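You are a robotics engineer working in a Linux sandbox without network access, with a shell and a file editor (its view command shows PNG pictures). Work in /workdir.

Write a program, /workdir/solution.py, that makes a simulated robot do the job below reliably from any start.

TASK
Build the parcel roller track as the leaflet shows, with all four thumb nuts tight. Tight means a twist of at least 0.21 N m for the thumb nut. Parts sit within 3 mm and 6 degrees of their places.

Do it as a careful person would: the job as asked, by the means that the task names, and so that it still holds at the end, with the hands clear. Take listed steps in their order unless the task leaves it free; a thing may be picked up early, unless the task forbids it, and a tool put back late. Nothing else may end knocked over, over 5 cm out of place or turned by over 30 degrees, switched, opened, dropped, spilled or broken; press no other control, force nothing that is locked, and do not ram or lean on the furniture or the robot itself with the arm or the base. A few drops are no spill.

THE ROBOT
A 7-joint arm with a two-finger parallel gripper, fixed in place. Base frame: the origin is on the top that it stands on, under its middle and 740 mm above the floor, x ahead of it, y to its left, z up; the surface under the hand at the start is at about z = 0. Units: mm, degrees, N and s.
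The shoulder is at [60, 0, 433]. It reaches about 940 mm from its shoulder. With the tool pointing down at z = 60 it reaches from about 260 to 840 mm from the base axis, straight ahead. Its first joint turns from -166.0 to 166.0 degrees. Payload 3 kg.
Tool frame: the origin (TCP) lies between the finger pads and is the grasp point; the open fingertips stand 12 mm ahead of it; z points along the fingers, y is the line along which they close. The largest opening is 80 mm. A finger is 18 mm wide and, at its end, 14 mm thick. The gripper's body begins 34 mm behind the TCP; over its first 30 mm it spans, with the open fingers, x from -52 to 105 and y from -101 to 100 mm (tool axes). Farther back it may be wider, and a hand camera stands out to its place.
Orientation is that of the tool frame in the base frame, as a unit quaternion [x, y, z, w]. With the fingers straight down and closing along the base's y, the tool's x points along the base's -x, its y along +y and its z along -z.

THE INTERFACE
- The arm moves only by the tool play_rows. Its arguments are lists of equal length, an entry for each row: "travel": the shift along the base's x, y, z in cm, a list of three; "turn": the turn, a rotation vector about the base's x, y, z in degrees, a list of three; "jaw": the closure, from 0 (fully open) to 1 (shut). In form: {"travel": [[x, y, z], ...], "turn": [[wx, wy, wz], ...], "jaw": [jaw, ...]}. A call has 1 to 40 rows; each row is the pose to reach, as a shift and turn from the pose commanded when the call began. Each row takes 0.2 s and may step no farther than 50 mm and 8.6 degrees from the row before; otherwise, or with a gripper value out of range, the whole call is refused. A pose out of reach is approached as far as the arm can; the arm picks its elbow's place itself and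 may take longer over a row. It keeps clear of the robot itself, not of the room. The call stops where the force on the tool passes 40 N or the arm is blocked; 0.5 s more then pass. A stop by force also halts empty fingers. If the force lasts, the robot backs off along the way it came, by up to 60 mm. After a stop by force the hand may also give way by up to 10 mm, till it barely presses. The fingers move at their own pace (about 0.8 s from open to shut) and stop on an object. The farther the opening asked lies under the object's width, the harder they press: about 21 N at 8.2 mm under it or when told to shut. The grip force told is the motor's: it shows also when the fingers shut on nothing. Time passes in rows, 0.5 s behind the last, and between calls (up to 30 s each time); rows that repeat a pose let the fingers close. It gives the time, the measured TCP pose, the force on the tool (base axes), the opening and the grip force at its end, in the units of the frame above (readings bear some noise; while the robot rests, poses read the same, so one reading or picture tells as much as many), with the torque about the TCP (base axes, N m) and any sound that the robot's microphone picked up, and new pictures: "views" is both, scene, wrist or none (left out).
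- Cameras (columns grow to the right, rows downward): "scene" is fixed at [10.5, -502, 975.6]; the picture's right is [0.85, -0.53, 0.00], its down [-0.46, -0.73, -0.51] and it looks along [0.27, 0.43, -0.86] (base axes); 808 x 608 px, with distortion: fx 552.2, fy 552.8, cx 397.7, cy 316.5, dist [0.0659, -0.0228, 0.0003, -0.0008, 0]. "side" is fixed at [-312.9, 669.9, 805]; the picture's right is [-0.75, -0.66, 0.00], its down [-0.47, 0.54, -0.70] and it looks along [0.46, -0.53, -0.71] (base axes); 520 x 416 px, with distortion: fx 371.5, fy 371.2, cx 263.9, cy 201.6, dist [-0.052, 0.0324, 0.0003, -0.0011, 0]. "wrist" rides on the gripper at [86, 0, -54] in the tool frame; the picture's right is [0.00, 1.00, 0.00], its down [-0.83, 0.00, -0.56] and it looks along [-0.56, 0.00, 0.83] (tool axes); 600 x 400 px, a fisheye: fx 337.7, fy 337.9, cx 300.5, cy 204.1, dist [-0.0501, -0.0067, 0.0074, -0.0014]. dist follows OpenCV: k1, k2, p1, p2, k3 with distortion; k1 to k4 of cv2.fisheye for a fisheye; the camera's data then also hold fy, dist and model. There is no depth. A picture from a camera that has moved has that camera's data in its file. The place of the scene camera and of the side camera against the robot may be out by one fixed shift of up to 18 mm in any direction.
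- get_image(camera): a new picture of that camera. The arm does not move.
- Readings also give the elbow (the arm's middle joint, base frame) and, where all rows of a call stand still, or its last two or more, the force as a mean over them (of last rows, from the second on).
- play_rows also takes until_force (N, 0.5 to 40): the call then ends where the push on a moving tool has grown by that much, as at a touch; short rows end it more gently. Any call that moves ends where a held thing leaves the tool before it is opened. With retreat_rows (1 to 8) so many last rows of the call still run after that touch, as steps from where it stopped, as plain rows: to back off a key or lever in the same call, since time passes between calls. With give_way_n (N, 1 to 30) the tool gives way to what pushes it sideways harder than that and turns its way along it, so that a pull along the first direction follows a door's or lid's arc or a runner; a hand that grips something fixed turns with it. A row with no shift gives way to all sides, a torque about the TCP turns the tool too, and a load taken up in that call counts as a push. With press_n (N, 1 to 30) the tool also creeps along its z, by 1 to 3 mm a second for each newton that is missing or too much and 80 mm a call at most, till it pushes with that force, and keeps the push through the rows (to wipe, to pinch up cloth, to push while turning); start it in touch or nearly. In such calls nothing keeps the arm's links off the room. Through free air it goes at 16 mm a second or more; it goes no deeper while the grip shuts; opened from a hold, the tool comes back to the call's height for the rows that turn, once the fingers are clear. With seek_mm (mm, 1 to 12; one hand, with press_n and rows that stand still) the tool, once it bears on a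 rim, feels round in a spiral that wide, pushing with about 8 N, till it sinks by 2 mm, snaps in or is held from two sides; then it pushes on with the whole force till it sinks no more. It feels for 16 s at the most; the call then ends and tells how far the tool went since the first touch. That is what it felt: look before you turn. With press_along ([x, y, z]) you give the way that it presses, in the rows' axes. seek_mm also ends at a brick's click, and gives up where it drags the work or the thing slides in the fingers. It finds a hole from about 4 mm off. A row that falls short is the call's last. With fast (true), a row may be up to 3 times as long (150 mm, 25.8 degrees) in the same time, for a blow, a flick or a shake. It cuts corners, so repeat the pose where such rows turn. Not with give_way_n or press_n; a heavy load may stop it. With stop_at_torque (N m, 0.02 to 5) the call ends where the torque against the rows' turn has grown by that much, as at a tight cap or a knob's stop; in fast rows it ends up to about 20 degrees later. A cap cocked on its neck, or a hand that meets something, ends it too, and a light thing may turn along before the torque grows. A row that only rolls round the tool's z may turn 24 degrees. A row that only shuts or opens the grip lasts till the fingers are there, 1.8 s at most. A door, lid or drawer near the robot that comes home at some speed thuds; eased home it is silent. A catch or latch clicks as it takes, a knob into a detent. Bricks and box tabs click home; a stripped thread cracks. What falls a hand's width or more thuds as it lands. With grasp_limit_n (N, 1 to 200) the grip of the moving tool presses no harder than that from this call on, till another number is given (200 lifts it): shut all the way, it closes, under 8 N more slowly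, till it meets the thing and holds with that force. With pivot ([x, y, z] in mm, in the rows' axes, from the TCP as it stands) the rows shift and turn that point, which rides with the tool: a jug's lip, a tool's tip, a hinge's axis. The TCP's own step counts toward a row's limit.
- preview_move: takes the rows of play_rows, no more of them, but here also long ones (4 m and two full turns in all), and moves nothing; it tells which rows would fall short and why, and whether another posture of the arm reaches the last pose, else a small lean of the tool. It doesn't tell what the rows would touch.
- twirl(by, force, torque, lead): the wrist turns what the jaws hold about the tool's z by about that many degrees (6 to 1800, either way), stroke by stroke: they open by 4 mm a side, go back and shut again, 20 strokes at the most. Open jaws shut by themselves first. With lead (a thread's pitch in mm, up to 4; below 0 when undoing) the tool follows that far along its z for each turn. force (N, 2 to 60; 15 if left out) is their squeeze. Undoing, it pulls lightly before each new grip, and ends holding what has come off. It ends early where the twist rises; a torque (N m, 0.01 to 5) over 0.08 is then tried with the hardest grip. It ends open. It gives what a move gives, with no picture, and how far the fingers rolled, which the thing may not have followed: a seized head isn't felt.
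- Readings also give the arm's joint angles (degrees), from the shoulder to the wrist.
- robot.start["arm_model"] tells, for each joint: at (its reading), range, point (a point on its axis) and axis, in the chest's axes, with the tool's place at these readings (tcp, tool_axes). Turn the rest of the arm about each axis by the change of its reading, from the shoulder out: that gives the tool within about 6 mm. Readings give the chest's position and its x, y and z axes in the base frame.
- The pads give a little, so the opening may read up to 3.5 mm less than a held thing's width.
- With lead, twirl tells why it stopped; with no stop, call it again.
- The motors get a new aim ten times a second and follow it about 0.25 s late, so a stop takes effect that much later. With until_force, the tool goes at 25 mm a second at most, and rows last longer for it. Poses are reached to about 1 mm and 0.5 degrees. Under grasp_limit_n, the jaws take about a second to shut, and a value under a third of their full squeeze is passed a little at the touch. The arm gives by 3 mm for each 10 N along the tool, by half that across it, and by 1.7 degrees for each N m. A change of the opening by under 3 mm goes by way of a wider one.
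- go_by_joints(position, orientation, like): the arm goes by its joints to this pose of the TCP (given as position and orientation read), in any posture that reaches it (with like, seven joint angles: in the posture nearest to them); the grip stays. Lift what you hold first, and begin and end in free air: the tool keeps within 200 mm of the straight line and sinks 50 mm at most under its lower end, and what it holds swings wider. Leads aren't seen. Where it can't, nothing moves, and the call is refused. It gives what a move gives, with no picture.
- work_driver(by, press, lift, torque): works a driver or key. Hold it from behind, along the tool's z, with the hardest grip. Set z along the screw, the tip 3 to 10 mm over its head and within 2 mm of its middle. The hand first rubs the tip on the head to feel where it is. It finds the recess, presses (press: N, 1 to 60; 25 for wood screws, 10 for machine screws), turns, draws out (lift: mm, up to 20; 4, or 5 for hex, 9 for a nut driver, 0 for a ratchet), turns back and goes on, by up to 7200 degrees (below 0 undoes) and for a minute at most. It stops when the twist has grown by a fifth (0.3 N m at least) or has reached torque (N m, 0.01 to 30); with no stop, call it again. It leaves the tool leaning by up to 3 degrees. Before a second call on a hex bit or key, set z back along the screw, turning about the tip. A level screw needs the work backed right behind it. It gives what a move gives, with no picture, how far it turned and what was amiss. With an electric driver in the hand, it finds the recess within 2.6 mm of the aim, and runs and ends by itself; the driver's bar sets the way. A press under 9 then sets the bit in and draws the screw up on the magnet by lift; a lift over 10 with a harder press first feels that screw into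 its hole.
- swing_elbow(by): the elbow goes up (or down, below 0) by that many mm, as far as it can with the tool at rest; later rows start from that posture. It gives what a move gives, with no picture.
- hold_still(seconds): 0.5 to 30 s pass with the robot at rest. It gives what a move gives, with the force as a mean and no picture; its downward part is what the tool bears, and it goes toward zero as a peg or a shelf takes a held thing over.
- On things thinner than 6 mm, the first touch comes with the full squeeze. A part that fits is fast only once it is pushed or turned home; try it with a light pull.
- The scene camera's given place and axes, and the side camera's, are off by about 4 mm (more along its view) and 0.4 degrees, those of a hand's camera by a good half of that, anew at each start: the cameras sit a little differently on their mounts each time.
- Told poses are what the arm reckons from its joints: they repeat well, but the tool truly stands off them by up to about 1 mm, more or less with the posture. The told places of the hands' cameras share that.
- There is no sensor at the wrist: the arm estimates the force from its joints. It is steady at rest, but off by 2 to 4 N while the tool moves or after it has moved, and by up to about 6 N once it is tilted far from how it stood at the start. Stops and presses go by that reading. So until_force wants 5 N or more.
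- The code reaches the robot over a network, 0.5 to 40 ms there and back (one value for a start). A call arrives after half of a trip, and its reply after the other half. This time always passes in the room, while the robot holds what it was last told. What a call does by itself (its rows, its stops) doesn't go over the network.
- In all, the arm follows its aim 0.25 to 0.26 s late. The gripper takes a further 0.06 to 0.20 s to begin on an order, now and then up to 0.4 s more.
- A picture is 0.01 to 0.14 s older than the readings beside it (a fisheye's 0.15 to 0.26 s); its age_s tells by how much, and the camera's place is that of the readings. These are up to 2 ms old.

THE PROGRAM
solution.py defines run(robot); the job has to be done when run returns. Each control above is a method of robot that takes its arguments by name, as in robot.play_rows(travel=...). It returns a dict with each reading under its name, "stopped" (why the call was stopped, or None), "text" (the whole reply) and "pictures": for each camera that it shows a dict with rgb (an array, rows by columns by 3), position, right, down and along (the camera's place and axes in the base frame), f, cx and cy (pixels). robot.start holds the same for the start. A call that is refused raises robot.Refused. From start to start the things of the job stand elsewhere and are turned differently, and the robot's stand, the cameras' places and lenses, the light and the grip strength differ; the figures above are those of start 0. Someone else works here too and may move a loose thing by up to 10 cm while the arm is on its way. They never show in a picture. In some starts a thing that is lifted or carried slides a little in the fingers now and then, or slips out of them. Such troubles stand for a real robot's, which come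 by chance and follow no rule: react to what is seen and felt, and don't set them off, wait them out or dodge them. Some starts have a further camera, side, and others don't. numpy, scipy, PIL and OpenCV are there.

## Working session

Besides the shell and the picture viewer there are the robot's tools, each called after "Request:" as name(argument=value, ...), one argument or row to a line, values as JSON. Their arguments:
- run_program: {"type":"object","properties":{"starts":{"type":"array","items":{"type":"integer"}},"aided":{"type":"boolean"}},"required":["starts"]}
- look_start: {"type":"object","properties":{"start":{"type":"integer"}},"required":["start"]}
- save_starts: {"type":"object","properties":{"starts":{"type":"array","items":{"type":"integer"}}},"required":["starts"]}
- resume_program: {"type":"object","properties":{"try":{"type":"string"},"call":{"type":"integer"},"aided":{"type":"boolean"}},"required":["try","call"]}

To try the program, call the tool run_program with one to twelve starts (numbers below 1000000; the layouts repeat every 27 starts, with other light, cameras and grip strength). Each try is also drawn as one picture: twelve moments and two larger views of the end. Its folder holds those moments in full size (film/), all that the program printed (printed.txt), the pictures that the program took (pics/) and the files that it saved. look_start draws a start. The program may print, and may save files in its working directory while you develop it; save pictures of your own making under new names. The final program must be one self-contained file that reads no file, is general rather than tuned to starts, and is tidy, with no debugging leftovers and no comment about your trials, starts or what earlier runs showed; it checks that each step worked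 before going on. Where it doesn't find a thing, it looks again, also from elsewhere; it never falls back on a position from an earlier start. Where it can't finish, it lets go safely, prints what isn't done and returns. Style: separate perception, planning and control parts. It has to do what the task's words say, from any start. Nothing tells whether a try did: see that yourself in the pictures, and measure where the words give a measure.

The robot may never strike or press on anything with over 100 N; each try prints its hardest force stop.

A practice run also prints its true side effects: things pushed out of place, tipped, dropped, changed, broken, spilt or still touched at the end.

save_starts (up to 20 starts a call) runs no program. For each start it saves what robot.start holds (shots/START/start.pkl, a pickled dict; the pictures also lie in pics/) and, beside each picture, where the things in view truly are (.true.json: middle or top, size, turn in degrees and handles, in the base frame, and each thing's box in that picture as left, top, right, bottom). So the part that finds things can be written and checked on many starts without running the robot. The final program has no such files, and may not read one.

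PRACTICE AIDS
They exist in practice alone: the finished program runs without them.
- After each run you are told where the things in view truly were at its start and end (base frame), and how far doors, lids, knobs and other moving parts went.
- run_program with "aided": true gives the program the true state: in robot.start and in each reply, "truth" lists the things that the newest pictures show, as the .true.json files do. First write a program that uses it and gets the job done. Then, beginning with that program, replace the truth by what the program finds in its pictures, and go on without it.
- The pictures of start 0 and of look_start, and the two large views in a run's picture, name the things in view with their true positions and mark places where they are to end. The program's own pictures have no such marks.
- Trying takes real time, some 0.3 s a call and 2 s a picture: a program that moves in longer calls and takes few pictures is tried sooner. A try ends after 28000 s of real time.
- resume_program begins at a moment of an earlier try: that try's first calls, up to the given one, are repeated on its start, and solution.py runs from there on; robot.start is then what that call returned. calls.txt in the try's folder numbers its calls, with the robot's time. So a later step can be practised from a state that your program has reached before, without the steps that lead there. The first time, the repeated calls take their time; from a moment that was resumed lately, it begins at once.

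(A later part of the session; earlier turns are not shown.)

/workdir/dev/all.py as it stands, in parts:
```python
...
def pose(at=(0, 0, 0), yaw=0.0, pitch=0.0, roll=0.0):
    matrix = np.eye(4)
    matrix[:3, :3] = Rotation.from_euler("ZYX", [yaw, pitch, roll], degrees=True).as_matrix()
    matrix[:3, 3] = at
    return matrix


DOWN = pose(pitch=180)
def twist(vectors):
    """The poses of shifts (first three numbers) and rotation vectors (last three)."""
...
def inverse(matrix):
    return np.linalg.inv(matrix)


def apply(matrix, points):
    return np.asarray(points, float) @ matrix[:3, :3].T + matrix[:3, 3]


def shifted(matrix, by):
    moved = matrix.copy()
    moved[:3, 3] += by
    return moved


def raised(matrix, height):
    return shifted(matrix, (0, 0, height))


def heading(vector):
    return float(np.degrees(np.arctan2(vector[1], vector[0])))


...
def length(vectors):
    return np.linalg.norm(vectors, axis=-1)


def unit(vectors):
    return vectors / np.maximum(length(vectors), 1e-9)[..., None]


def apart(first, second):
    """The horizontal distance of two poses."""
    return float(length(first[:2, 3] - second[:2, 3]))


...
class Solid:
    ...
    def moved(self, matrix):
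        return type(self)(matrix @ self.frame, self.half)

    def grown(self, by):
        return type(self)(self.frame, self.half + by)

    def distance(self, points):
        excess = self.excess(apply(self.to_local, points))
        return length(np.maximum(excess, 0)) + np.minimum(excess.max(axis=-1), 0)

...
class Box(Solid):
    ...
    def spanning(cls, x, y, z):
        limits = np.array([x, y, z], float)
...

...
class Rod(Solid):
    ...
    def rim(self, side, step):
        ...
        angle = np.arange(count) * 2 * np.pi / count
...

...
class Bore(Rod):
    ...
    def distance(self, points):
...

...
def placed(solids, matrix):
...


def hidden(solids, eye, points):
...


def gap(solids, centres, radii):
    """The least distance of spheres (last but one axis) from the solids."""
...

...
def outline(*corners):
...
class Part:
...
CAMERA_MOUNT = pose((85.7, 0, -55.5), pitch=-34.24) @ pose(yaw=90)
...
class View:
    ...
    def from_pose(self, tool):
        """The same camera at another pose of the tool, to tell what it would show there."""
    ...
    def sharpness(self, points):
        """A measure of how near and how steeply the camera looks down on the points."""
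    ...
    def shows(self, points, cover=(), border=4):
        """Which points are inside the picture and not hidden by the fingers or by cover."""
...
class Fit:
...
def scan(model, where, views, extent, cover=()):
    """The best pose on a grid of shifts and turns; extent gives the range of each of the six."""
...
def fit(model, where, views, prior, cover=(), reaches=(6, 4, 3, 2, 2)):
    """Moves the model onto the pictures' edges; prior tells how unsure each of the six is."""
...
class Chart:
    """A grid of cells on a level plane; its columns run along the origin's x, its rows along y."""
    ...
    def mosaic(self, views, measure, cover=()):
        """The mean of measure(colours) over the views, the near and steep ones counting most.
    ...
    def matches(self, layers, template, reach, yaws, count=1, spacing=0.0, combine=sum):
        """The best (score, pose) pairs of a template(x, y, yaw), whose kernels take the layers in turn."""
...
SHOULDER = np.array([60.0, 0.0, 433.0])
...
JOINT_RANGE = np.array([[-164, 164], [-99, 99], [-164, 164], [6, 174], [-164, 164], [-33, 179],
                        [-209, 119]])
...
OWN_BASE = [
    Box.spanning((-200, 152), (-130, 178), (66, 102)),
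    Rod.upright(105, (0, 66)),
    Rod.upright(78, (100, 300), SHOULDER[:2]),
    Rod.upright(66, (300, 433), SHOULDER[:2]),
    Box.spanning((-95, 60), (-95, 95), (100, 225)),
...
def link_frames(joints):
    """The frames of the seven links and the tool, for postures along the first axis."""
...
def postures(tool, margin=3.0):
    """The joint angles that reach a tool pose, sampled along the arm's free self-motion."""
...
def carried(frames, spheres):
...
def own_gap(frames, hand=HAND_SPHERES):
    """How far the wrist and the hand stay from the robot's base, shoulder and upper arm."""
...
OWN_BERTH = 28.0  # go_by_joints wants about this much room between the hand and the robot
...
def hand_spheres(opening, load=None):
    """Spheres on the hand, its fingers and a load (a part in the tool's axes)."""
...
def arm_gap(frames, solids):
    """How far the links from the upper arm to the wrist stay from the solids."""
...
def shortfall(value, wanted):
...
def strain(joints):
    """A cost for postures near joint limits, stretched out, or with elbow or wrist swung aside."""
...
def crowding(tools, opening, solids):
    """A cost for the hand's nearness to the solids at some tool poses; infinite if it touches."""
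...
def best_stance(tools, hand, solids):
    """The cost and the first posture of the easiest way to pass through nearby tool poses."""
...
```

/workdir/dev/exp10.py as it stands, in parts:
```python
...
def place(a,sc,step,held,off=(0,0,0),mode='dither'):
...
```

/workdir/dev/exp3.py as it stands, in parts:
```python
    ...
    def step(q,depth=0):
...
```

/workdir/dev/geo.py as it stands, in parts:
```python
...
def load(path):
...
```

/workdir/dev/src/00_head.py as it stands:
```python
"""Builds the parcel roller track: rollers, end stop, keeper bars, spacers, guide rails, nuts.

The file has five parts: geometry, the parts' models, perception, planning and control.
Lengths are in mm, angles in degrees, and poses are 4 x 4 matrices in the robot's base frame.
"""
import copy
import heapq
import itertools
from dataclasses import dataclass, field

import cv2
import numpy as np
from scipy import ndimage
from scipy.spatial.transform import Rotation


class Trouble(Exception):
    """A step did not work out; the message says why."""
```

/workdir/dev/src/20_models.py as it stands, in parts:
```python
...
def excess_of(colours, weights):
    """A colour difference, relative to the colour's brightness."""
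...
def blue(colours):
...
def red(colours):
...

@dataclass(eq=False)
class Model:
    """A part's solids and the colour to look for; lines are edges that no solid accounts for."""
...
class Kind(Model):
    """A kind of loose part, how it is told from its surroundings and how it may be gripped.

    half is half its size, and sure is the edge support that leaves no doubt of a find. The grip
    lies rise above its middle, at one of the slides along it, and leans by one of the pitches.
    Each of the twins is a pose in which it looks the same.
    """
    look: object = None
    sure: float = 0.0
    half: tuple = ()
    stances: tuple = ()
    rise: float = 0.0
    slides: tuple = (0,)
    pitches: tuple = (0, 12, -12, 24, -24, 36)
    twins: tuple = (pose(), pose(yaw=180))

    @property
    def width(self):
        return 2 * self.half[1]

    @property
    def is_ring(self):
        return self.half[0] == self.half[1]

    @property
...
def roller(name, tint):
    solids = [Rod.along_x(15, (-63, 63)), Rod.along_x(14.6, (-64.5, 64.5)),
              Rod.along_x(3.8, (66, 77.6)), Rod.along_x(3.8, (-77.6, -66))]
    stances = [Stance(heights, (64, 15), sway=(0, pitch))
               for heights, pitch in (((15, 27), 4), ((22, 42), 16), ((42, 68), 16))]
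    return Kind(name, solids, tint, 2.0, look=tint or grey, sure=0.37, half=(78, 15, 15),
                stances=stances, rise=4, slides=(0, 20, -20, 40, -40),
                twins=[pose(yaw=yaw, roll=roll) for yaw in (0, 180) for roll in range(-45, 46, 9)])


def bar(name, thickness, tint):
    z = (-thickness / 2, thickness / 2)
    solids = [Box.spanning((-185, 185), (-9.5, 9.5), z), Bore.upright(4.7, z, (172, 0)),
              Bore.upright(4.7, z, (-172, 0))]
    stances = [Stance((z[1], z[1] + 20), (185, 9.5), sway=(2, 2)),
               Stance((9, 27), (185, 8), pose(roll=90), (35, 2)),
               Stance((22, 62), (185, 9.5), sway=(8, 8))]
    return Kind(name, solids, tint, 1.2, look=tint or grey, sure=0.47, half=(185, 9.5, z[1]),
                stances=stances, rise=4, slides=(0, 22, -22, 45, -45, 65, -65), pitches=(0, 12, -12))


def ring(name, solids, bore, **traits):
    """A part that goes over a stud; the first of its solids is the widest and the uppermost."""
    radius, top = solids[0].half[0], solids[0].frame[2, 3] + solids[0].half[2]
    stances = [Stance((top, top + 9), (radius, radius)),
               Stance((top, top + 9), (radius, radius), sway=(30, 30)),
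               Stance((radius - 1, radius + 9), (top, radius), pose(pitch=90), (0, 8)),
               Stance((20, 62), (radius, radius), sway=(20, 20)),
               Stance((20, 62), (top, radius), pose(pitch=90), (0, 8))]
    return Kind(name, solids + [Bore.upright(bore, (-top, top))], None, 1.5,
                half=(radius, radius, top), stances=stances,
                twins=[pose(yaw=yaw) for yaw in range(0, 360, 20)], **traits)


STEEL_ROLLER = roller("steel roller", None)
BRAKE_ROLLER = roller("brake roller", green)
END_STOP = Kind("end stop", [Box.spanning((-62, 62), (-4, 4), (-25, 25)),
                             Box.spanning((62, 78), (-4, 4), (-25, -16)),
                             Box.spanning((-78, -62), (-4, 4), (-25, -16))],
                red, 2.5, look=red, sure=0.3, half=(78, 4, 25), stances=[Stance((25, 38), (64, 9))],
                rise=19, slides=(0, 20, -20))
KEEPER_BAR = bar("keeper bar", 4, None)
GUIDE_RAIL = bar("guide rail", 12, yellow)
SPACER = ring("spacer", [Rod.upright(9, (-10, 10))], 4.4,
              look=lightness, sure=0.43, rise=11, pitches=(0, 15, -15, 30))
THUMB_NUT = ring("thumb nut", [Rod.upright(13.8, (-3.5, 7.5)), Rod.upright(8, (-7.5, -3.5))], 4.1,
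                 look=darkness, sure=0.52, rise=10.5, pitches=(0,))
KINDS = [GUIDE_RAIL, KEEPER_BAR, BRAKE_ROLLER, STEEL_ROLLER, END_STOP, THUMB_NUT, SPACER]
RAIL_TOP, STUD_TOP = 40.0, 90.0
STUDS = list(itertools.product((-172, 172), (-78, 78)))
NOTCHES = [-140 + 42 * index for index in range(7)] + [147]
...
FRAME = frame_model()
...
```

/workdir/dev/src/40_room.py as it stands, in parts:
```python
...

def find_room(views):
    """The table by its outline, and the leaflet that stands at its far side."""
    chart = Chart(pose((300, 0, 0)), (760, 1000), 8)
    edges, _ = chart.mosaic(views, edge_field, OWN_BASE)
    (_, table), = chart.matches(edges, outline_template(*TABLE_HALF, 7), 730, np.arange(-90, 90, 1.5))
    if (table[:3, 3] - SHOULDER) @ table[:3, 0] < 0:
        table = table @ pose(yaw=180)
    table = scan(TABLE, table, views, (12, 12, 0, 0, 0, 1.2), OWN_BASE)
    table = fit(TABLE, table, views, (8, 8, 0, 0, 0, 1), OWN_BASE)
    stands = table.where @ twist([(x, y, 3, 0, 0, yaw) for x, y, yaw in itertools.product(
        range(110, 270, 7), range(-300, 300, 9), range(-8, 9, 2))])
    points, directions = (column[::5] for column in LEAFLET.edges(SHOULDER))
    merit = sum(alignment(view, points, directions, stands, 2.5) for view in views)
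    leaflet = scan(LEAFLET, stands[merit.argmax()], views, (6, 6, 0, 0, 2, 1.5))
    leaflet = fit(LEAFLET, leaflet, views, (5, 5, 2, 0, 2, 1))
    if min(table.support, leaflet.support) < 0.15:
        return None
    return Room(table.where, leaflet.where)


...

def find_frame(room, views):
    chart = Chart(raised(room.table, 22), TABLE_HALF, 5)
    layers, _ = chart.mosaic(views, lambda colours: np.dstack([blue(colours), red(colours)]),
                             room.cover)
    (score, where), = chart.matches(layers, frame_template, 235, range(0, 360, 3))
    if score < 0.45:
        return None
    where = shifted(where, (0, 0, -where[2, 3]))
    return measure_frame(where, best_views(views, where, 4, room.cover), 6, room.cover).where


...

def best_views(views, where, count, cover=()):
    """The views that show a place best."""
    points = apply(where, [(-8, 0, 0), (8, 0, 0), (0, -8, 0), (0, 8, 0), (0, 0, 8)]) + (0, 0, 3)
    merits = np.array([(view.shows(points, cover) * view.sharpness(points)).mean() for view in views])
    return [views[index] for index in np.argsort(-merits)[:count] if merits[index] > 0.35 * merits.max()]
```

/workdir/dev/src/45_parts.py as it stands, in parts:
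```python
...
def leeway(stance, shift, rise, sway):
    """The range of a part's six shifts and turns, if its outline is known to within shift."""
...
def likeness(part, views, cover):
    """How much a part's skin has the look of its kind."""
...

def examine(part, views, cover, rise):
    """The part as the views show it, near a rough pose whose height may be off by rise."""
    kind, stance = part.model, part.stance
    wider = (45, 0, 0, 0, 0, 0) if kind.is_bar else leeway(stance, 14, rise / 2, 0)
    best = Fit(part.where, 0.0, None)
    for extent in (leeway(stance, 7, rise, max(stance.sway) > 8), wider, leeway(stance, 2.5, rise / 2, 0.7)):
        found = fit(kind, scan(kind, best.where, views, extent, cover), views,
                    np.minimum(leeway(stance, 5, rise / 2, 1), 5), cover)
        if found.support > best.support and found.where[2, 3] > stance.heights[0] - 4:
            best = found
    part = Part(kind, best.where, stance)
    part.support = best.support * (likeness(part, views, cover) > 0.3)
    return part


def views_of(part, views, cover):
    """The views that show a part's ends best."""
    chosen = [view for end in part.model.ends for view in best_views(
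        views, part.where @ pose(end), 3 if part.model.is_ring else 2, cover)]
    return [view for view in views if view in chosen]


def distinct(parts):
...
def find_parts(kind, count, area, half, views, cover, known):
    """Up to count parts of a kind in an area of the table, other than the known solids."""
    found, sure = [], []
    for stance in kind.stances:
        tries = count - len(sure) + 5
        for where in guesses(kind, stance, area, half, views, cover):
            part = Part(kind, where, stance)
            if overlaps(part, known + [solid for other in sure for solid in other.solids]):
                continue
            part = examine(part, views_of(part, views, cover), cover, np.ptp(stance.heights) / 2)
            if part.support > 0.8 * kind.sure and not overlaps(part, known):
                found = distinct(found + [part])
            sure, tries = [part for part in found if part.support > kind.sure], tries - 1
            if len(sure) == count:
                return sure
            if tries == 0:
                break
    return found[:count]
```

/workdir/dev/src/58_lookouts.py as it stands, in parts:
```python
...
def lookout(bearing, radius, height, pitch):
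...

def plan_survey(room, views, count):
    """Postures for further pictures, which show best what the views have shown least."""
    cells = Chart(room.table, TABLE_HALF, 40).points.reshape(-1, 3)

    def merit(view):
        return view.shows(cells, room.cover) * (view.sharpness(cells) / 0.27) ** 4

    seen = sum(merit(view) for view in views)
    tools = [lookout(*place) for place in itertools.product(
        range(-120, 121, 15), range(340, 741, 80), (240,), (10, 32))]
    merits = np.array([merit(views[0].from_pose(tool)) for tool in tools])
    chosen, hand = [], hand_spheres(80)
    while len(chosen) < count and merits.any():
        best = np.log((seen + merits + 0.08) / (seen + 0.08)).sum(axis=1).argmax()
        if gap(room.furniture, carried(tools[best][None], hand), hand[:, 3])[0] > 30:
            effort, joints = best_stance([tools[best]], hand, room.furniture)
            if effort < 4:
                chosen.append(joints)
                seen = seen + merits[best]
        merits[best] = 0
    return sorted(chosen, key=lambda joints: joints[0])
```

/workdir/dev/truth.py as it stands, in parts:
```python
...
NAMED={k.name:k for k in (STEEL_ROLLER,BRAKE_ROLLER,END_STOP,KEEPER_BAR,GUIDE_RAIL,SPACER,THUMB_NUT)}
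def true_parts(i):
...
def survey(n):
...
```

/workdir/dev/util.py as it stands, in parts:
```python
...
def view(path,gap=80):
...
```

View /workdir/v/a.png

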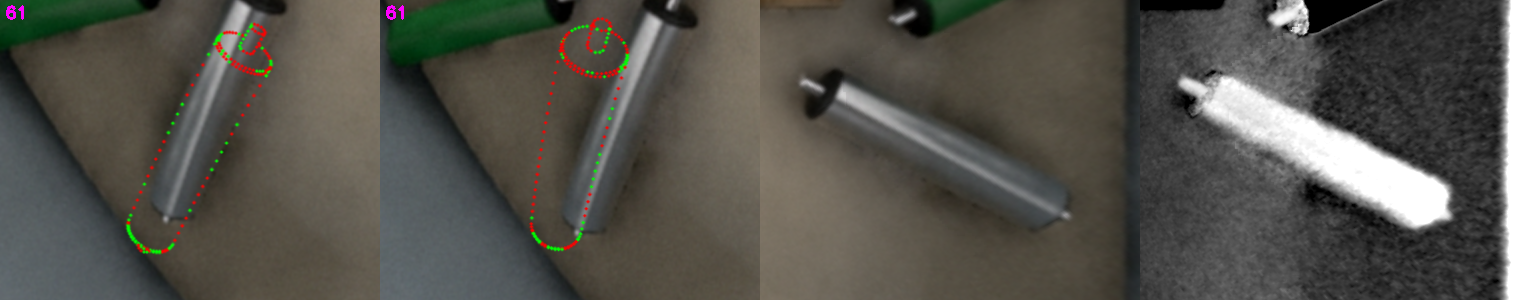

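```bash
cd /workdir/dev; python3 - <<'E'
s=open('src/45_parts.py').read()
old=s[s.index('def examine'):s.index('def views_of')]
new='''def examine(part, views, cover, rise):
    """The part as the views show it, near a rough pose whose height may be off by rise."""
    kind, stance = part.model, part.stance

    def improved(best, start, extent):
        found = fit(kind, scan(kind, start, views, extent, cover), views,
                    np.minimum(leeway(stance, 5, rise / 2, 1), 5), cover)
        is_better = found.support > best.support and found.where[2, 3] > stance.heights[0] - 4
        return found if is_better else best

    best = improved(Fit(part.where, 0.0, None), part.where, leeway(stance, 7, rise, max(stance.sway) > 8))
    if kind.is_bar:
        best = improved(best, best.where, (45, 0, 0, 0, 0, 0))
    else:
        best = improved(best, part.where, leeway(stance, 12, 0, 0) * (1 if kind.is_ring else (2, 0.7, 1, 1, 1, 0.6)))
    best = improved(best, best.where, leeway(stance, 2.5, rise / 2, 0.7))
    part = Part(kind, best.where, stance)
    part.support = best.support * (likeness(part, views, cover) > 0.3)
    return part


'''
s=s.replace(old,new)
open('src/45_parts.py','w').write(s)
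E
(python3 t27.py $(seq 54 67) > o1 & python3 t27.py $(seq 68 80) > o2; wait); cat o1 o2
```

```text
54 59,57 | 65,64 | 42,42 | 48,47,46,45,39 | 39 | 70,68,66,66 | 62,53,51,46 18
55 69,66 | 65,64 | 43,42 | 57,54,54,51,49*6 | 51 | 74,72,70,68 | 68,62,59,57 17
56 54,53 | 54,50 | 50*5,47 | 48,48,44,44,44*5 | 45*5 | 65,61,61,58 | 63,51,49,46 17
57 58,57 | 61,58 | 56,49 | 56,54,53,52,51 | 40 | 73,72,71,70 | 66,59,59,55 17
58 61,57 | 68,65 | 49,40 | 52,51,51,44,42 | 49 | 68,67,67,66 | 64,55,55,51 17
59 65,59 | 76,74 | 53,53 | 57,57,55,53,51 | 42 | 75,73,72,67 | 62,60,54,54 16
60 62,56*6 | 60*9,58*9 | 51*4,41 | 56,54,52,51,51 | 48 | 71,70,70,69 | 59,59,58,56 18
61 61,53 | 63,59 | 45,44 | 56,54,53,53,48 | 48 | 71,70,66,66 | 65,60,55,54 16
62 64,56 | 64,63 | 43,43 | 58,56,56,51,46 | 42 | 71,69,66,61 | 60,57,56,53 17
63 62,60 | 63,59 | 51,46 | 51,50,48,47,46 | 45 | 70,69,68,66 | 59,56,56,54 17
64 62,58 | 59,57 | 50,43 | 55,52,49,48,47 | 44 | 68,64,64,61 | 63,61,59,54 17
65 55,52 | 62,59 | 47,46 | 49,46,45,43,39*9 | 36 | 63,62,61,57 | 60,59,48,46 17
66 65,64 | 65,64 | 53,52 | 56,50,50,49,45*5 | 47 | 72,71,70,69 | 61,57,54,50 16
67 71,64 | 70,68 | 58,54 | 62,62,60,60,53 | 47 | 75,75,72,71 | 61,61,60,56 16
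68 63,56 | 66,65 | 45,43 | 43,43,42,41*8,40*5 | 38 | 62,60,57,56 | 57,54,46S1,45S2 22
69 69,62 | 66,65 | 48*6,45 | 56,55,54,52,52 | 51 | 72,71,69,67 | 62,58,58,58 17
70 62,59 | 68,65 | 51,46 | 55,55,54,53,53 | 43 | 68,68,64,64 | 60,55,54,53 16
71 55,49 | 64,60 | 43,42 | 45,44,44,43*4,43 | 37 | 63,62,60,58 | 54,51,48,46 17
72 70,59 | 68,67 | 54,48 | 57,55,55,55,53 | 49 | 73,71,69,69 | 66,58,53,53 16
73 55,50 | 60,58 | 46,44 | 48,45,44,44,39*8 | 36 | 62,60,60,60 | 51,49,45,43 17
74 64,56 | 58,55 | 49,47*6 | 57,56*4,55,52,48 | 44*5 | 66,65,64,64 | 56,54,52,52 17
75 60,59 | 64,63 | 53,50 | 57,56,55,51,51 | 45 | 73,73,59,58 | 64,59,58,53 17
76 52,50 | 62,55 | 44,41 | 47,46,46,45*5,40 | 39 | 59,58,57,55 | 51*4,48,47,47 16
77 67,57 | 77,73 | 51,44 | 64,61,59,54,45*8 | 47 | 70,68,68,63 | 67*4,60S1,58S1,55S2 22
78 71,63 | 65,64 | 48,43 | 55,55,54,51,50 | 43 | 68S1,68,67S1,51S1 | 69,65,60,60 30
79 66,52 | 61,60 | 44,41 | 54,52,52,51*4,47 | 46 | 68,67,66,64 | 67,64,63,54 16
80 54S1,53 | 60,58 | 49,44 | 48,48,48,47,40 | 38 | 68,67,66,59 | 53,52,52,52 20
```

```bash
cd /workdir/dev; cat > src/25_scene.py <<'E'
TABLE_HALF = (399, 599)
TABLE = Model("table", [], None, 12.0, outline(*[
    (x * TABLE_HALF[0], y * TABLE_HALF[1], 0) for x, y in ((-1, -1), (1, -1), (1, 1), (-1, 1))]))
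LEAFLET = Model("leaflet", [], None, 8.0,
                outline((0, -210, 0), (148.5, -210, 257.2), (148.5, 210, 257.2), (0, 210, 0)))

# In the table's axes, x towards the wall: wall, window sill and what the next tables carry.
FURNITURE = [Box.spanning((400, 900), (-2000, 2000), (-500, 2000)),
             Box.spanning((338, 400), (-2000, 2000), (296, 350)),
             Box.spanning((-400, 400), (680, 2000), (0, 100)),
             Box.spanning((-400, 400), (-2000, -680), (0, 100))]
LEAFLET_BOARD = Box(pose((76, 0, 128), pitch=30), (4, 212, 151))
GROUND = Box.spanning((-2000, 2000), (-2000, 2000), (-500, 0))
CLUTTER = Box.spanning((-2000, 2000), (-2000, 2000), (-500, 58))
FRAME_BLOCK = Box.spanning((-187, 187), (-93, 93), (0, STUD_TOP))
RED_CROSSBAR = Box.spanning((130, 200), (-68, 68), (0, 75))


@dataclass(eq=False)
class Part:
    """A part at a pose; stance and support tell how it was last seen."""
    model: Kind
    where: np.ndarray
    stance: Stance = None
    support: float = 0.0

    @property
    def solids(self):
        return placed(self.model.solids, self.where)

    def offset_from(self, where):
        """How far its ends are from where they would be at another pose."""
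        return float(length(apply(self.where, self.model.ends) - apply(where, self.model.ends)).max())


def solids_of(parts):
    return [solid for part in parts for solid in part.solids]


@dataclass
class Room:
    table: np.ndarray
    leaflet: np.ndarray

    @property
    def furniture(self):
        solids = placed(FURNITURE, self.table) + [LEAFLET_BOARD.moved(self.leaflet)]
        return [solid.grown(2) for solid in solids]

    @property
    def cover(self):
        """What hides the table from the camera."""
        return OWN_BASE + self.furniture[1:2] + self.furniture[-1:]


@dataclass
class Scene:
    """What is known of the workplace.

    The built parts are kept in the frame's axes, felt holds the spots where a finger met
    something, and bare holds points of the table that no rack is near.
    """
    room: Room
    frame: np.ndarray
    bare: np.ndarray = None
    loose: list = field(default_factory=list)
    built: list = field(default_factory=list)
    felt: list = field(default_factory=list)

    def work(self):
        """The solids of the frame and of all that has been built on it."""
        return placed(FRAME.solids + solids_of(self.built), self.frame)

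    def things(self, without=None):
        return self.work() + solids_of(part for part in self.loose if part is not without)

    def obstacles(self, without=None):
        return [GROUND] + self.room.furniture + self.felt + self.things(without)

    def airspace(self):
        """The generous bounds that the arm stays outside of between its errands."""
        return [CLUTTER, FRAME_BLOCK.moved(self.frame)] + self.room.furniture


E
python3 - <<'E'
s=open('src/40_room.py').read()
s=s.replace(s[s.index('@dataclass\nclass Room'):s.index('def find_room')],'')
old=s[s.index('def find_frame'):s.index('def best_views')]
new='''def find_frame(room, views, built=()):
    """The frame's fit, anywhere on the table; built are the parts on it, in its axes."""
    chart = Chart(raised(room.table, 22), TABLE_HALF, 5)
    layers, _ = chart.mosaic(views, lambda colours: np.dstack([blue(colours), red(colours)]),
                             room.cover)
    places = [shifted(where, (0, 0, -where[2, 3])) for _, where in chart.matches(
        layers, frame_template, 235, range(0, 360, 3), 4 if built else 1)]
    return max((measure_frame(where, best_views(views, where, 4, room.cover), 12 if built else 6,
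                              room.cover, built) for where in places), key=lambda found: found.support)


def measure_frame(where, views, doubt, cover, built=()):
    """The frame's fit on the table, near a pose that is known to within about doubt."""
    def hiding(frame):
        return cover + placed(solids_of(built), frame)

    where = scan(FRAME, where, views, (doubt, doubt, 0, 0, 0, doubt / 3), hiding(where))
    return fit(FRAME, where, views, (2, 2, 0, 0, 0, 0.7), hiding(where), (4, 3, 2, 2))


def find_bare_table(room, views):
    """Points of the table that are a finger's length away from the wooden racks and from its rim."""
    chart = Chart(raised(room.table, 4), TABLE_HALF, 8)
    warmth, seen = chart.mosaic(views, lambda colours: excess_of(colours, (1, 0, -1)), room.cover)
    plain = seen & (warmth[..., 0] < np.median(warmth[seen]) + 0.17)
    room_around = ndimage.distance_transform_edt(np.pad(plain, 1))[1:-1, 1:-1] * chart.cell
    return chart.points[room_around > 40] * (1, 1, 0)


'''
s=s.replace(old,new)
open('src/40_room.py','w').write(s)

s=open('src/45_parts.py').read()
s=s.replace("known + [solid for other in sure for solid in other.solids]","known + solids_of(sure)")
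s=s.rstrip('\n')+'''


def fit_held(load, view):
    """The pose in the tool's axes of a part that may have shifted or swung between the fingers."""
    kind, expected = load.model, view.tool @ load.where
    lengthwise, roll = (0 if kind.is_bar else 1), (0 if kind.is_roller else 0.3)
    prior = (lengthwise, 0.3, 1, roll, 1, 0 if kind.is_ring else 0.3)
    near = fit(kind, expected, [view], prior)
    far = fit(kind, scan(kind, expected, [view], (7 * lengthwise, 0, 7, 0, 14, 0)), [view], prior)
    found = far if far.support > near.support + 0.04 else near
    return Part(kind, inverse(view.tool) @ found.where, support=found.support)


def fit_seated(kind, seat, views, cover):
    """A part that should be at its seat, but may have stuck above it."""
    height = 14 if kind.is_ring else 5
    prior = (1, 1, 2, 0, 0, 0) if kind.is_ring else (1, 1, 2, 0 if kind.is_roller else 2, 1.5, 0.5)
    near = fit(kind, seat, views, prior, cover)
    extent = (0, 0, height, 0, 0 if kind.is_ring else np.degrees(height / kind.half[0]), 0)
    far = fit(kind, scan(kind, raised(seat, height), views, extent, cover), views, prior, cover)
    found = far if far.support > near.support + 0.02 else near
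    part = Part(kind, found.where, kind.stances[0])
    part.support = found.support * (likeness(part, views, cover) > (0.3 if kind.tint else -np.inf))
    return part


'''
open('src/45_parts.py','w').write(s)

s=open('src/58_lookouts.py').read()
old=s[s.index('def plan_survey'):]
new='''def plan_survey(room, camera, views, count):
    """Postures for further pictures, which show best what the views have shown least."""
    cells = Chart(room.table, TABLE_HALF, 40).points.reshape(-1, 3)

    def merit(view):
        return view.shows(cells, room.cover) * (view.sharpness(cells) / 0.27) ** 4

    seen = sum(merit(view) for view in views)
    tools = [lookout(*place) for place in itertools.product(
        range(-120, 121, 15), range(340, 741, 80), (240,), (10, 32))]
    tools = [tool for tool in tools if all(apart(tool, view.tool) > 20 for view in views)]
    merits = np.array([merit(camera.from_pose(tool)) for tool in tools])
    chosen, hand = [], hand_spheres(80)
    while len(chosen) < count and merits.any():
        best = np.log((seen + merits + 0.08) / (seen + 0.08)).sum(axis=1).argmax()
        if gap(room.furniture, carried(tools[best][None], hand), hand[:, 3])[0] > 30:
            effort, joints = best_stance([tools[best]], hand, room.furniture)
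            if effort < 4:
                chosen.append(joints)
                seen = seen + merits[best]
        merits[best] = 0
    return sorted(chosen, key=lambda joints: joints[0])


def plan_look(scene, target, distance, hand, yaws=range(0, 360, 30), other_eye=None):
    """An easy posture from which the camera sees a point; it keeps away from another camera place."""
    bearing, airspace, options = heading(target - SHOULDER), scene.airspace(), []
    for lean, yaw, stretch in itertools.product((0, -15, 15, -30, 30, -45), yaws, (1, 1.25, 1.6)):
        aim = apply(CAMERA_MOUNT, np.array([0, -0.2, 0.98]) * distance * stretch)
        tool = pose(target, bearing, lean) @ pose(yaw=yaw - bearing) @ DOWN @ pose(-aim)
        eye = apply(tool, CAMERA_MOUNT[:3, 3])
        sight = unit(eye - target)
        cost = 6 * (stretch - 1) + shortfall(sight[2], 0.92) * 12 + abs(lean) / 30
        if other_eye is not None:
            cost += shortfall(length(sight - unit(other_eye - target)), 0.5) * 8
        options.append((cost, tool, eye))
    best = np.inf, None
    for cost, tool, eye in sorted(options, key=lambda option: option[0]):
        if cost + 0.7 >= best[0]:
            break
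        if (gap(airspace, carried(tool[None], hand), hand[:, 3])[0] > 14
                and not hidden(scene.room.cover, eye, target[None])[0]):
            effort, joints = best_stance([tool], hand, airspace)
            best = min(best, (cost + effort, joints), key=lambda option: option[0])
    return best


def plan_frame_looks(scene, hand):
    """Postures that show the whole frame, if possible from its two long sides."""
    middle, yaw = apply(scene.frame, (0, 0, 30)), heading(scene.frame[:3, 0])
    looks = [plan_look(scene, middle, 235, hand, yaw + side + np.array([0, -20, 20]))
             for side in (90, -90)]
    return [joints for _, joints in looks if joints is not None]


'''
s=s.replace(old,new)
open('src/58_lookouts.py','w').write(s)
E
cat > src/60_plans.py <<'E'
# ======================================================================================
# Planning: the order of the work, and the grips
# ======================================================================================

BACK_OFF, LIFT_OFF = 55.0, 25.0
STUD_SHOULDER = 70.0


@dataclass(eq=False)
class Step:
    """A part's place in the frame's axes.

    On its way down the part can catch at the ledges, and it may be let go at any of the drops;
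    both are heights above its seat. It then stays within play of the seat.
    """
    kind: Kind
    seat: np.ndarray
    ledges: tuple
    drops: tuple
    play: float = 2.6


def leaflet_steps():
    def on_studs(kind, z, drops, places):
        ledges = [ledge + kind.half[2] - z for ledge in (STUD_TOP, STUD_SHOULDER)]
        return [Step(kind, pose((*at, z)), ledges, drops) for at in places]

    rollers = [STEEL_ROLLER] * 4 + [BRAKE_ROLLER, STEEL_ROLLER, BRAKE_ROLLER]
    rails = [(0, -78), (0, 78)]
    return ([Step(rollers[slot], pose((NOTCHES[slot], 0, 34), 90), (10,), (4, 13))
             for slot in (0, 2, 4, 6, 1, 3, 5)]
            + [Step(END_STOP, pose((NOTCHES[-1], 0, 55), 90), (10,), (2,))]
            + on_studs(KEEPER_BAR, 42, (14, 22, 27, 36), rails)
            + on_studs(SPACER, 54, (2, 12, 22, 32), STUDS)
            + on_studs(GUIDE_RAIL, 70, (1, 8, 13), rails)
            + [Step(THUMB_NUT, pose((*at, 83.5)), (14,), (8,), 11) for at in STUDS])


@dataclass
class Errand:
    """A short stroke of the tool from hover to tool; joints is the posture at hover.

    A pick also has the part's pose in the closed fingers and its width between them. A delivery
    has the part's seat and the height above it at which it is let go.
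    """
    cost: float = np.inf
    hover: np.ndarray = None
    tool: np.ndarray = None
    joints: np.ndarray = None
    held: np.ndarray = None
    width: float = 0.0
    seat: np.ndarray = None
    drop: float = 0.0

    @property
    def way(self):
        if self.held is None:
            rise = self.hover[:3, 3] - self.tool[:3, 3]
            return [shifted(self.tool, share * rise) for share in (1, 0.6, 0.3, 0.12, 0)]
        return [self.hover] + [backed_off(self.tool, by) for by in (BACK_OFF, 25, 10, 0)]


def cheapest(*errands):
    return min(errands, key=lambda errand: errand.cost)


def backed_off(tool, by):
    return tool @ pose((0, 0, -by))


def tilt(tool):
    return float(np.degrees(np.arccos(np.clip(-tool[2, 2], -1, 1))))


def easiest(errands, opening, obstacles, scene, load=None):
    """The best of some errands, with its posture filled in."""
    best, hand, airspace = Errand(), hand_spheres(opening, load), scene.airspace()
    for errand in sorted(errands, key=lambda errand: errand.cost):
        if errand.cost + 0.7 >= best.cost:
            break
        errand.cost += crowding(errand.way, opening, obstacles)
        if errand.cost + 0.7 < best.cost:
            effort, errand.joints = best_stance([errand.hover, errand.tool], hand, airspace)
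            errand.cost += effort
            best = cheapest(best, errand)
    return best


def approach_opening(kind):
    return kind.width + (6 if kind.is_roller else 9)


def plan_pick(scene, part, tools, held, width):
    errands = [Errand(tilt(tool) / 12, raised(backed_off(tool, BACK_OFF), LIFT_OFF), tool,
                      held=held, width=width) for tool in tools if tilt(tool) < 57]
    return easiest(errands, approach_opening(part.model), scene.obstacles(part), scene)


def plan_place(scene, step, held):
    """The stroke that brings a held part (its pose in the tool's axes) down to its seat."""
    errands = []
    hover = STUD_TOP + 22 + step.kind.half[2] - step.seat[2, 3]
    for twin, drop in itertools.product(step.kind.twins, step.drops):
        seated = scene.frame @ step.seat @ twin @ inverse(held)
        if twin[2, 2] > 0.999 and tilt(seated) < 45:
            errands.append(Errand((drop - step.drops[0]) / 10, raised(seated, hover),
                                  raised(seated, drop), seat=step.seat @ twin, drop=drop))
    return easiest(errands, step.kind.width + 4, scene.obstacles(), scene, Part(step.kind, held))


def plan_transfer(scene, part, step):
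    """The pick whose grip suits both the part's present place and its seat."""
    kind, best = part.model, Errand()
    grips = [(abs(slide) / 8 + abs(pitch) / 15, pose((slide, 0, kind.rise), pitch=pitch) @ DOWN)
             for slide in kind.slides for pitch in kind.pitches]
    for cost, grip in sorted(grips, key=lambda grip: grip[0]):
        if cost + 3.0 >= best.cost:
            break
        tools = [part.where @ twin @ grip for twin in kind.twins]
        pick = plan_pick(scene, part, tools, inverse(grip), kind.width)
        if cost + pick.cost < best.cost:
            pick.cost += cost + plan_place(scene, step, pick.held).cost
            best = cheapest(best, pick)
    return best


def turn_between(first, second, share=1.0):
    """The least turn, or a share of it, that takes one direction to another."""
    axis = np.cross(first, second)
    return twist(np.r_[0, 0, 0, unit(axis) * share * np.degrees(np.arctan2(length(axis), first @ second))])


def rest_height(kind, turned):
    """How high a part's middle is when it touches the table in some orientation."""
    points = np.vstack([solid.edges(inverse(turned)[:3, 2] * -1000, 3)[0] for solid in kind.solids])
    return -(points @ turned[2, :3]).min()


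def plan_set_down(scene, load, opening):
    """The stroke that leaves a held part on the bare table, as nearly upright as the hand allows."""
    kind, errands, things = load.model, [], scene.things() + OWN_BASE + scene.room.furniture
    bare = spatial.cKDTree(scene.bare)
    free = scene.bare[::7][gap(things, scene.bare[::7, None] + (0, 0, 40), 0) > 60]
    spots = sorted(free, key=lambda spot: abs(length(spot - SHOULDER * (1, 1, 0)) - 470))[:120:6]
    upright = inverse(load.where)
    for slant in np.arange(0, min(kind.righting, tilt(upright)) + 1, 9):
        lean = turn_between(upright[:3, 2], DOWN[:3, 2], slant / max(tilt(upright), 1))
        height = rest_height(kind, lean)
        for spot, yaw in itertools.product(spots, range(0, 360, 30)):
            body = apply(pose(spot, yaw), np.vstack([kind.skin, kind.ends]) * (1, 1, 0))
            if bare.query(body)[0].max() < 8 and gap(things, body + (0, 0, 30), 0) > 35:
                for drop in (0, 10, 20, 32) if slant else (0, 6):
                    tool = pose(spot + (0, 0, height + drop), yaw) @ lean @ upright
                    errands.append(Errand(slant / 8 + drop / 4, raised(tool, 85), tool))
    errands = [errand for errand in errands
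               if gap([GROUND], carried(errand.tool[None], hand_spheres(opening)), hand_spheres(opening)[:, 3]) > 0]
    return easiest(errands, opening, scene.obstacles(), scene, load)


def plan_rescue(scene, part):
    """The pick for a part that has to be laid down elsewhere before it can go to its seat."""
    kind, options = part.model, []
    edgewise = [twin @ pose(roll=roll) for twin in kind.twins for roll in (90, -90) if kind.is_bar]
    for twin in [*kind.twins, *edgewise]:
        where = part.where @ twin
        if abs(where[2, 1]) > (0.7 if kind.is_bar else 0.1) or (kind.is_roller and where[2, 2] < 0):
            continue
        level = pose(where[:3, 3], heading(where[:3, 1]) - 90)
        squared = pose(where[:3, 3]) @ turn_between(where[:3, 1], level[:3, 1]) @ pose(-where[:3, 3]) @ part.where
        width = 2 * np.abs(twin[:3, 1]) @ kind.half if kind.is_bar else kind.width
        for slide, lean, rise in itertools.product(kind.slides, (0, 15, -15, 28, -28, 38, 47, 55), (4, kind.rise)):
            tool = level @ pose((slide, 0, max(rise, 14.5 - where[2, 3])), pitch=lean) @ DOWN
            held = inverse(tool) @ squared
            if kind is not THUMB_NUT and held[2, 2] > 0:
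                held = held @ pose(roll=180)
            options.append(Errand(abs(slide) / 8 + abs(lean) / 12 + tilt(inverse(held)) / 6 + (rise < kind.rise),
                                  raised(backed_off(tool, BACK_OFF), LIFT_OFF), tool, held=held, width=width))
    return easiest(options, approach_opening(kind), scene.obstacles(part), scene)


def plan_exit(scene, pick, load):
    """The poses by which a gripped part leaves its place without meeting the robot or the room."""
    on_studs = FRAME_BLOCK.moved(scene.frame).distance(pick.tool[:3, 3]) < 10
    lifted = raised(pick.tool, STUD_TOP + 30 - pick.tool[2, 3] if on_studs else LIFT_OFF)
    spheres = hand_spheres(pick.width, load)[len(hand_spheres(0)):]
    ways = []
    for slide in (0, 30, -30, 60, -60, 90, -90) if load.model.is_bar else (0,):
        shift = unit((pick.tool @ load.where)[:3, 0] * (1, 1, 0)) * slide
        way = [lifted, shifted(lifted, shift), shifted(pick.hover, shift)]
        between = np.linspace(way[1], way[2], 6)[3:]
        room = gap(OWN_BASE + scene.room.furniture, carried(between, spheres), spheres[:, 3]).min()
        ways.append((abs(slide) / 30 + shortfall(room, 25) / 4, way if slide else way[::2]))
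    return min(ways, key=lambda way: way[0])[1]


def longest_run(flags):
    """The first index and the length of the longest run of true flags."""
    edges = np.flatnonzero(np.diff(np.r_[0, flags, 0])).reshape(-1, 2)
    first, last = max(edges, key=np.ptp, default=(0, 0))
    return first, last - first


def plan_spin(scene, nut):
    """The errand that sets the fingers round a nut, and how far the wrist can turn on from there."""
    opening, options = approach_opening(THUMB_NUT), []
    hand, rolls = hand_spheres(opening), np.arange(JOINT_RANGE[6, 0] + 8, JOINT_RANGE[6, 1] - 8, 5)
    tool = pose(nut[:3, 3] + (0, 0, THUMB_NUT.rise)) @ DOWN
    airspace = scene.airspace()
    for joints in np.vstack([postures(tool @ pose(yaw=yaw), 8)[::5] for yaw in (0, 120, 240)]):
        sweep = np.c_[np.tile(joints[:6], (len(rolls), 1)), rolls]
        frames = link_frames(sweep)
        first, count = longest_run((own_gap(frames, hand) > 14) & (arm_gap(frames, airspace) > 12) & (
            gap(scene.room.furniture, carried(frames[-1], hand), hand[:, 3]) > 6))
        stroke = min(5 * (count - 1) // 30 * 30, 150)
        if stroke > 0:
            middle = first + count // 2
            start = first + (count - 1 - stroke // 5) // 2
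            cost = strain(sweep[middle][None] * (1, 1, 1, 1, 1, 1, 0))[0] + 300 / stroke
            options.append((cost, stroke, sweep[middle], frames[-1][middle], frames[-1][start]))
    for cost, stroke, joints, middle, start in sorted(options, key=lambda option: option[0]):
        above = postures(raised(middle, 40))
        if len(above):
            above = above[length(above - joints).argmin()]
            if np.abs(above - joints).max() < 20 and own_gap(link_frames(above), hand)[0] > OWN_BERTH:
                return Errand(cost, raised(middle, 40), start, above), stroke
    raise Trouble("the hand has no room to turn a nut")


E
sed -i 's/^from scipy import ndimage$/from scipy import ndimage, spatial/' src/00_head.py
python3 - <<'E'
s=open('/workdir/dev/src/20_models.py').read()
s=s.replace("    Each of the twins is a pose in which it looks the same.\n","    Each of the twins is a pose in which it looks the same. Let go at a slant of up to righting,\n    it falls upright.\n")
s=s.replace("    twins: tuple = (pose(), pose(yaw=180))\n","    twins: tuple = (pose(), pose(yaw=180))\n    righting: float = 0.0\n")
s=s.replace("pitches=(0, 12, -12))","pitches=(0, 12, -12), righting=45)")
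s=s.replace("twins=[pose(yaw=yaw) for yaw in range(0, 360, 20)], **traits)","twins=[pose(yaw=yaw) for yaw in range(0, 360, 20)], righting=27, **traits)")
s=s.replace("rise=10.5, pitches=(0,))","rise=10.5, pitches=(0, 15, -15))")
s=s.replace("twins=[pose(yaw=yaw, roll=roll) for yaw in (0, 180) for roll in range(-45, 46, 9)])","twins=[pose(yaw=yaw, roll=roll) for yaw in (0, 180) for roll in range(-45, 46, 9)], righting=9)")
open('/workdir/dev/src/20_models.py','w').write(s)
E
cat > t31.py <<'E'
from truth import *
import sys
R=pickle.load(open('rooms2.pkl','rb'))
def scene_of(n):
    _,vs=survey(n); room=Room(*R[n][:2]); sc=Scene(room,R[n][2],find_bare_table(room,vs)); tp=true_parts(n%27)
    for nm,w,si,s in pickle.load(open(f'inv{n}.pkl','rb')):
        k=NAMED[nm]; p=Part(k,w,k.stances[si],s)
        q=min([q for q in tp if q.model is k],key=lambda q:apart(q.where,w),default=None)
        if q is not None and apart(q.where,w)<15: p.where[:3,3]=q.where[:3,3]
        elif k.is_ring and si==0: p.where[2,3]=k.half[2]+(8 if w[2,3]>k.half[2]+4.5 else 0)
        sc.loose.append(p)
    return sc
if __name__=='__main__':
  for n in map(int,sys.argv[1:]):
    sc=scene_of(n); t=time.time(); out=[]; H=hand_spheres(40)
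    out.append(f'looks{len(plan_frame_looks(sc,H))}')
    for st in leaflet_steps():
        best=(Errand(),None)
        for p in [p for p in sc.loose if p.model is st.kind]:
            e=plan_transfer(sc,p,st)
            if e.cost<best[0].cost: best=(e,p)
            if e.cost<7: break
        e,p=best
        if p is None:
            p=[p for p in sc.loose if p.model is st.kind][0]; e=plan_rescue(sc,p); d=plan_set_down(sc,Part(p.model,e.held),e.width+4) if e.cost<np.inf else Errand()
            out.append(f'[{st.kind.name} {p.where[:3,3].round()} rescue {e.cost:.0f} down {d.cost:.0f} plain {plan_place(sc,st,inverse(pose((0,0,st.kind.rise))@DOWN)).cost:.0f}]')
        else: out.append(f'{e.cost:.0f}')
        if e.cost<np.inf and min(plan_look(sc,apply(p.where,x),150,H,other_eye=apply(e.hover,CAMERA_MOUNT[:3,3]))[0] for x in p.model.ends*p.model.is_bar)==np.inf: out.append('NOLOOK')
        sc.loose.remove(p); sc.built.append(Part(st.kind,st.seat))
        if st.kind is THUMB_NUT:
            try: e,s=plan_spin(sc,sc.frame@st.seat); out[-1]+=f'/{s}'
            except Trouble: out[-1]+='/NONE'
    print(n%27,' '.join(out),f'{time.time()-t:.0f}s',flush=True)
E
timeout 550 python3 t31.py 54 56 71 77
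```

```text
Traceback (most recent call last):
  File "/workdir/dev/t31.py", line 1, in <module>
    from truth import *
  File "/workdir/dev/truth.py", line 1, in <module>
    from util import *
  File "/workdir/dev/util.py", line 1, in <module>
    from lib import *
  File "/workdir/dev/lib.py", line 2, in <module>
    exec(compile(''.join(open(f).read() for f in sorted(_g.glob('/workdir/dev/src/*.py'))),'/workdir/dev/all.py','exec'))
    ~~~~^^^^^^^^^^^^^^^^^^^^^^^^^^^^^^^^^^^^^^^^^^^^^^^^^^^^^^^^^^^^^^^^^^^^^^^^^^^^^^^^^^^^^^^^^^^^^^^^^^^^^^^^^^^^^^^^^
  File "/workdir/dev/all.py", line 449, in <module>
NameError: name 'outline' is not defined
```

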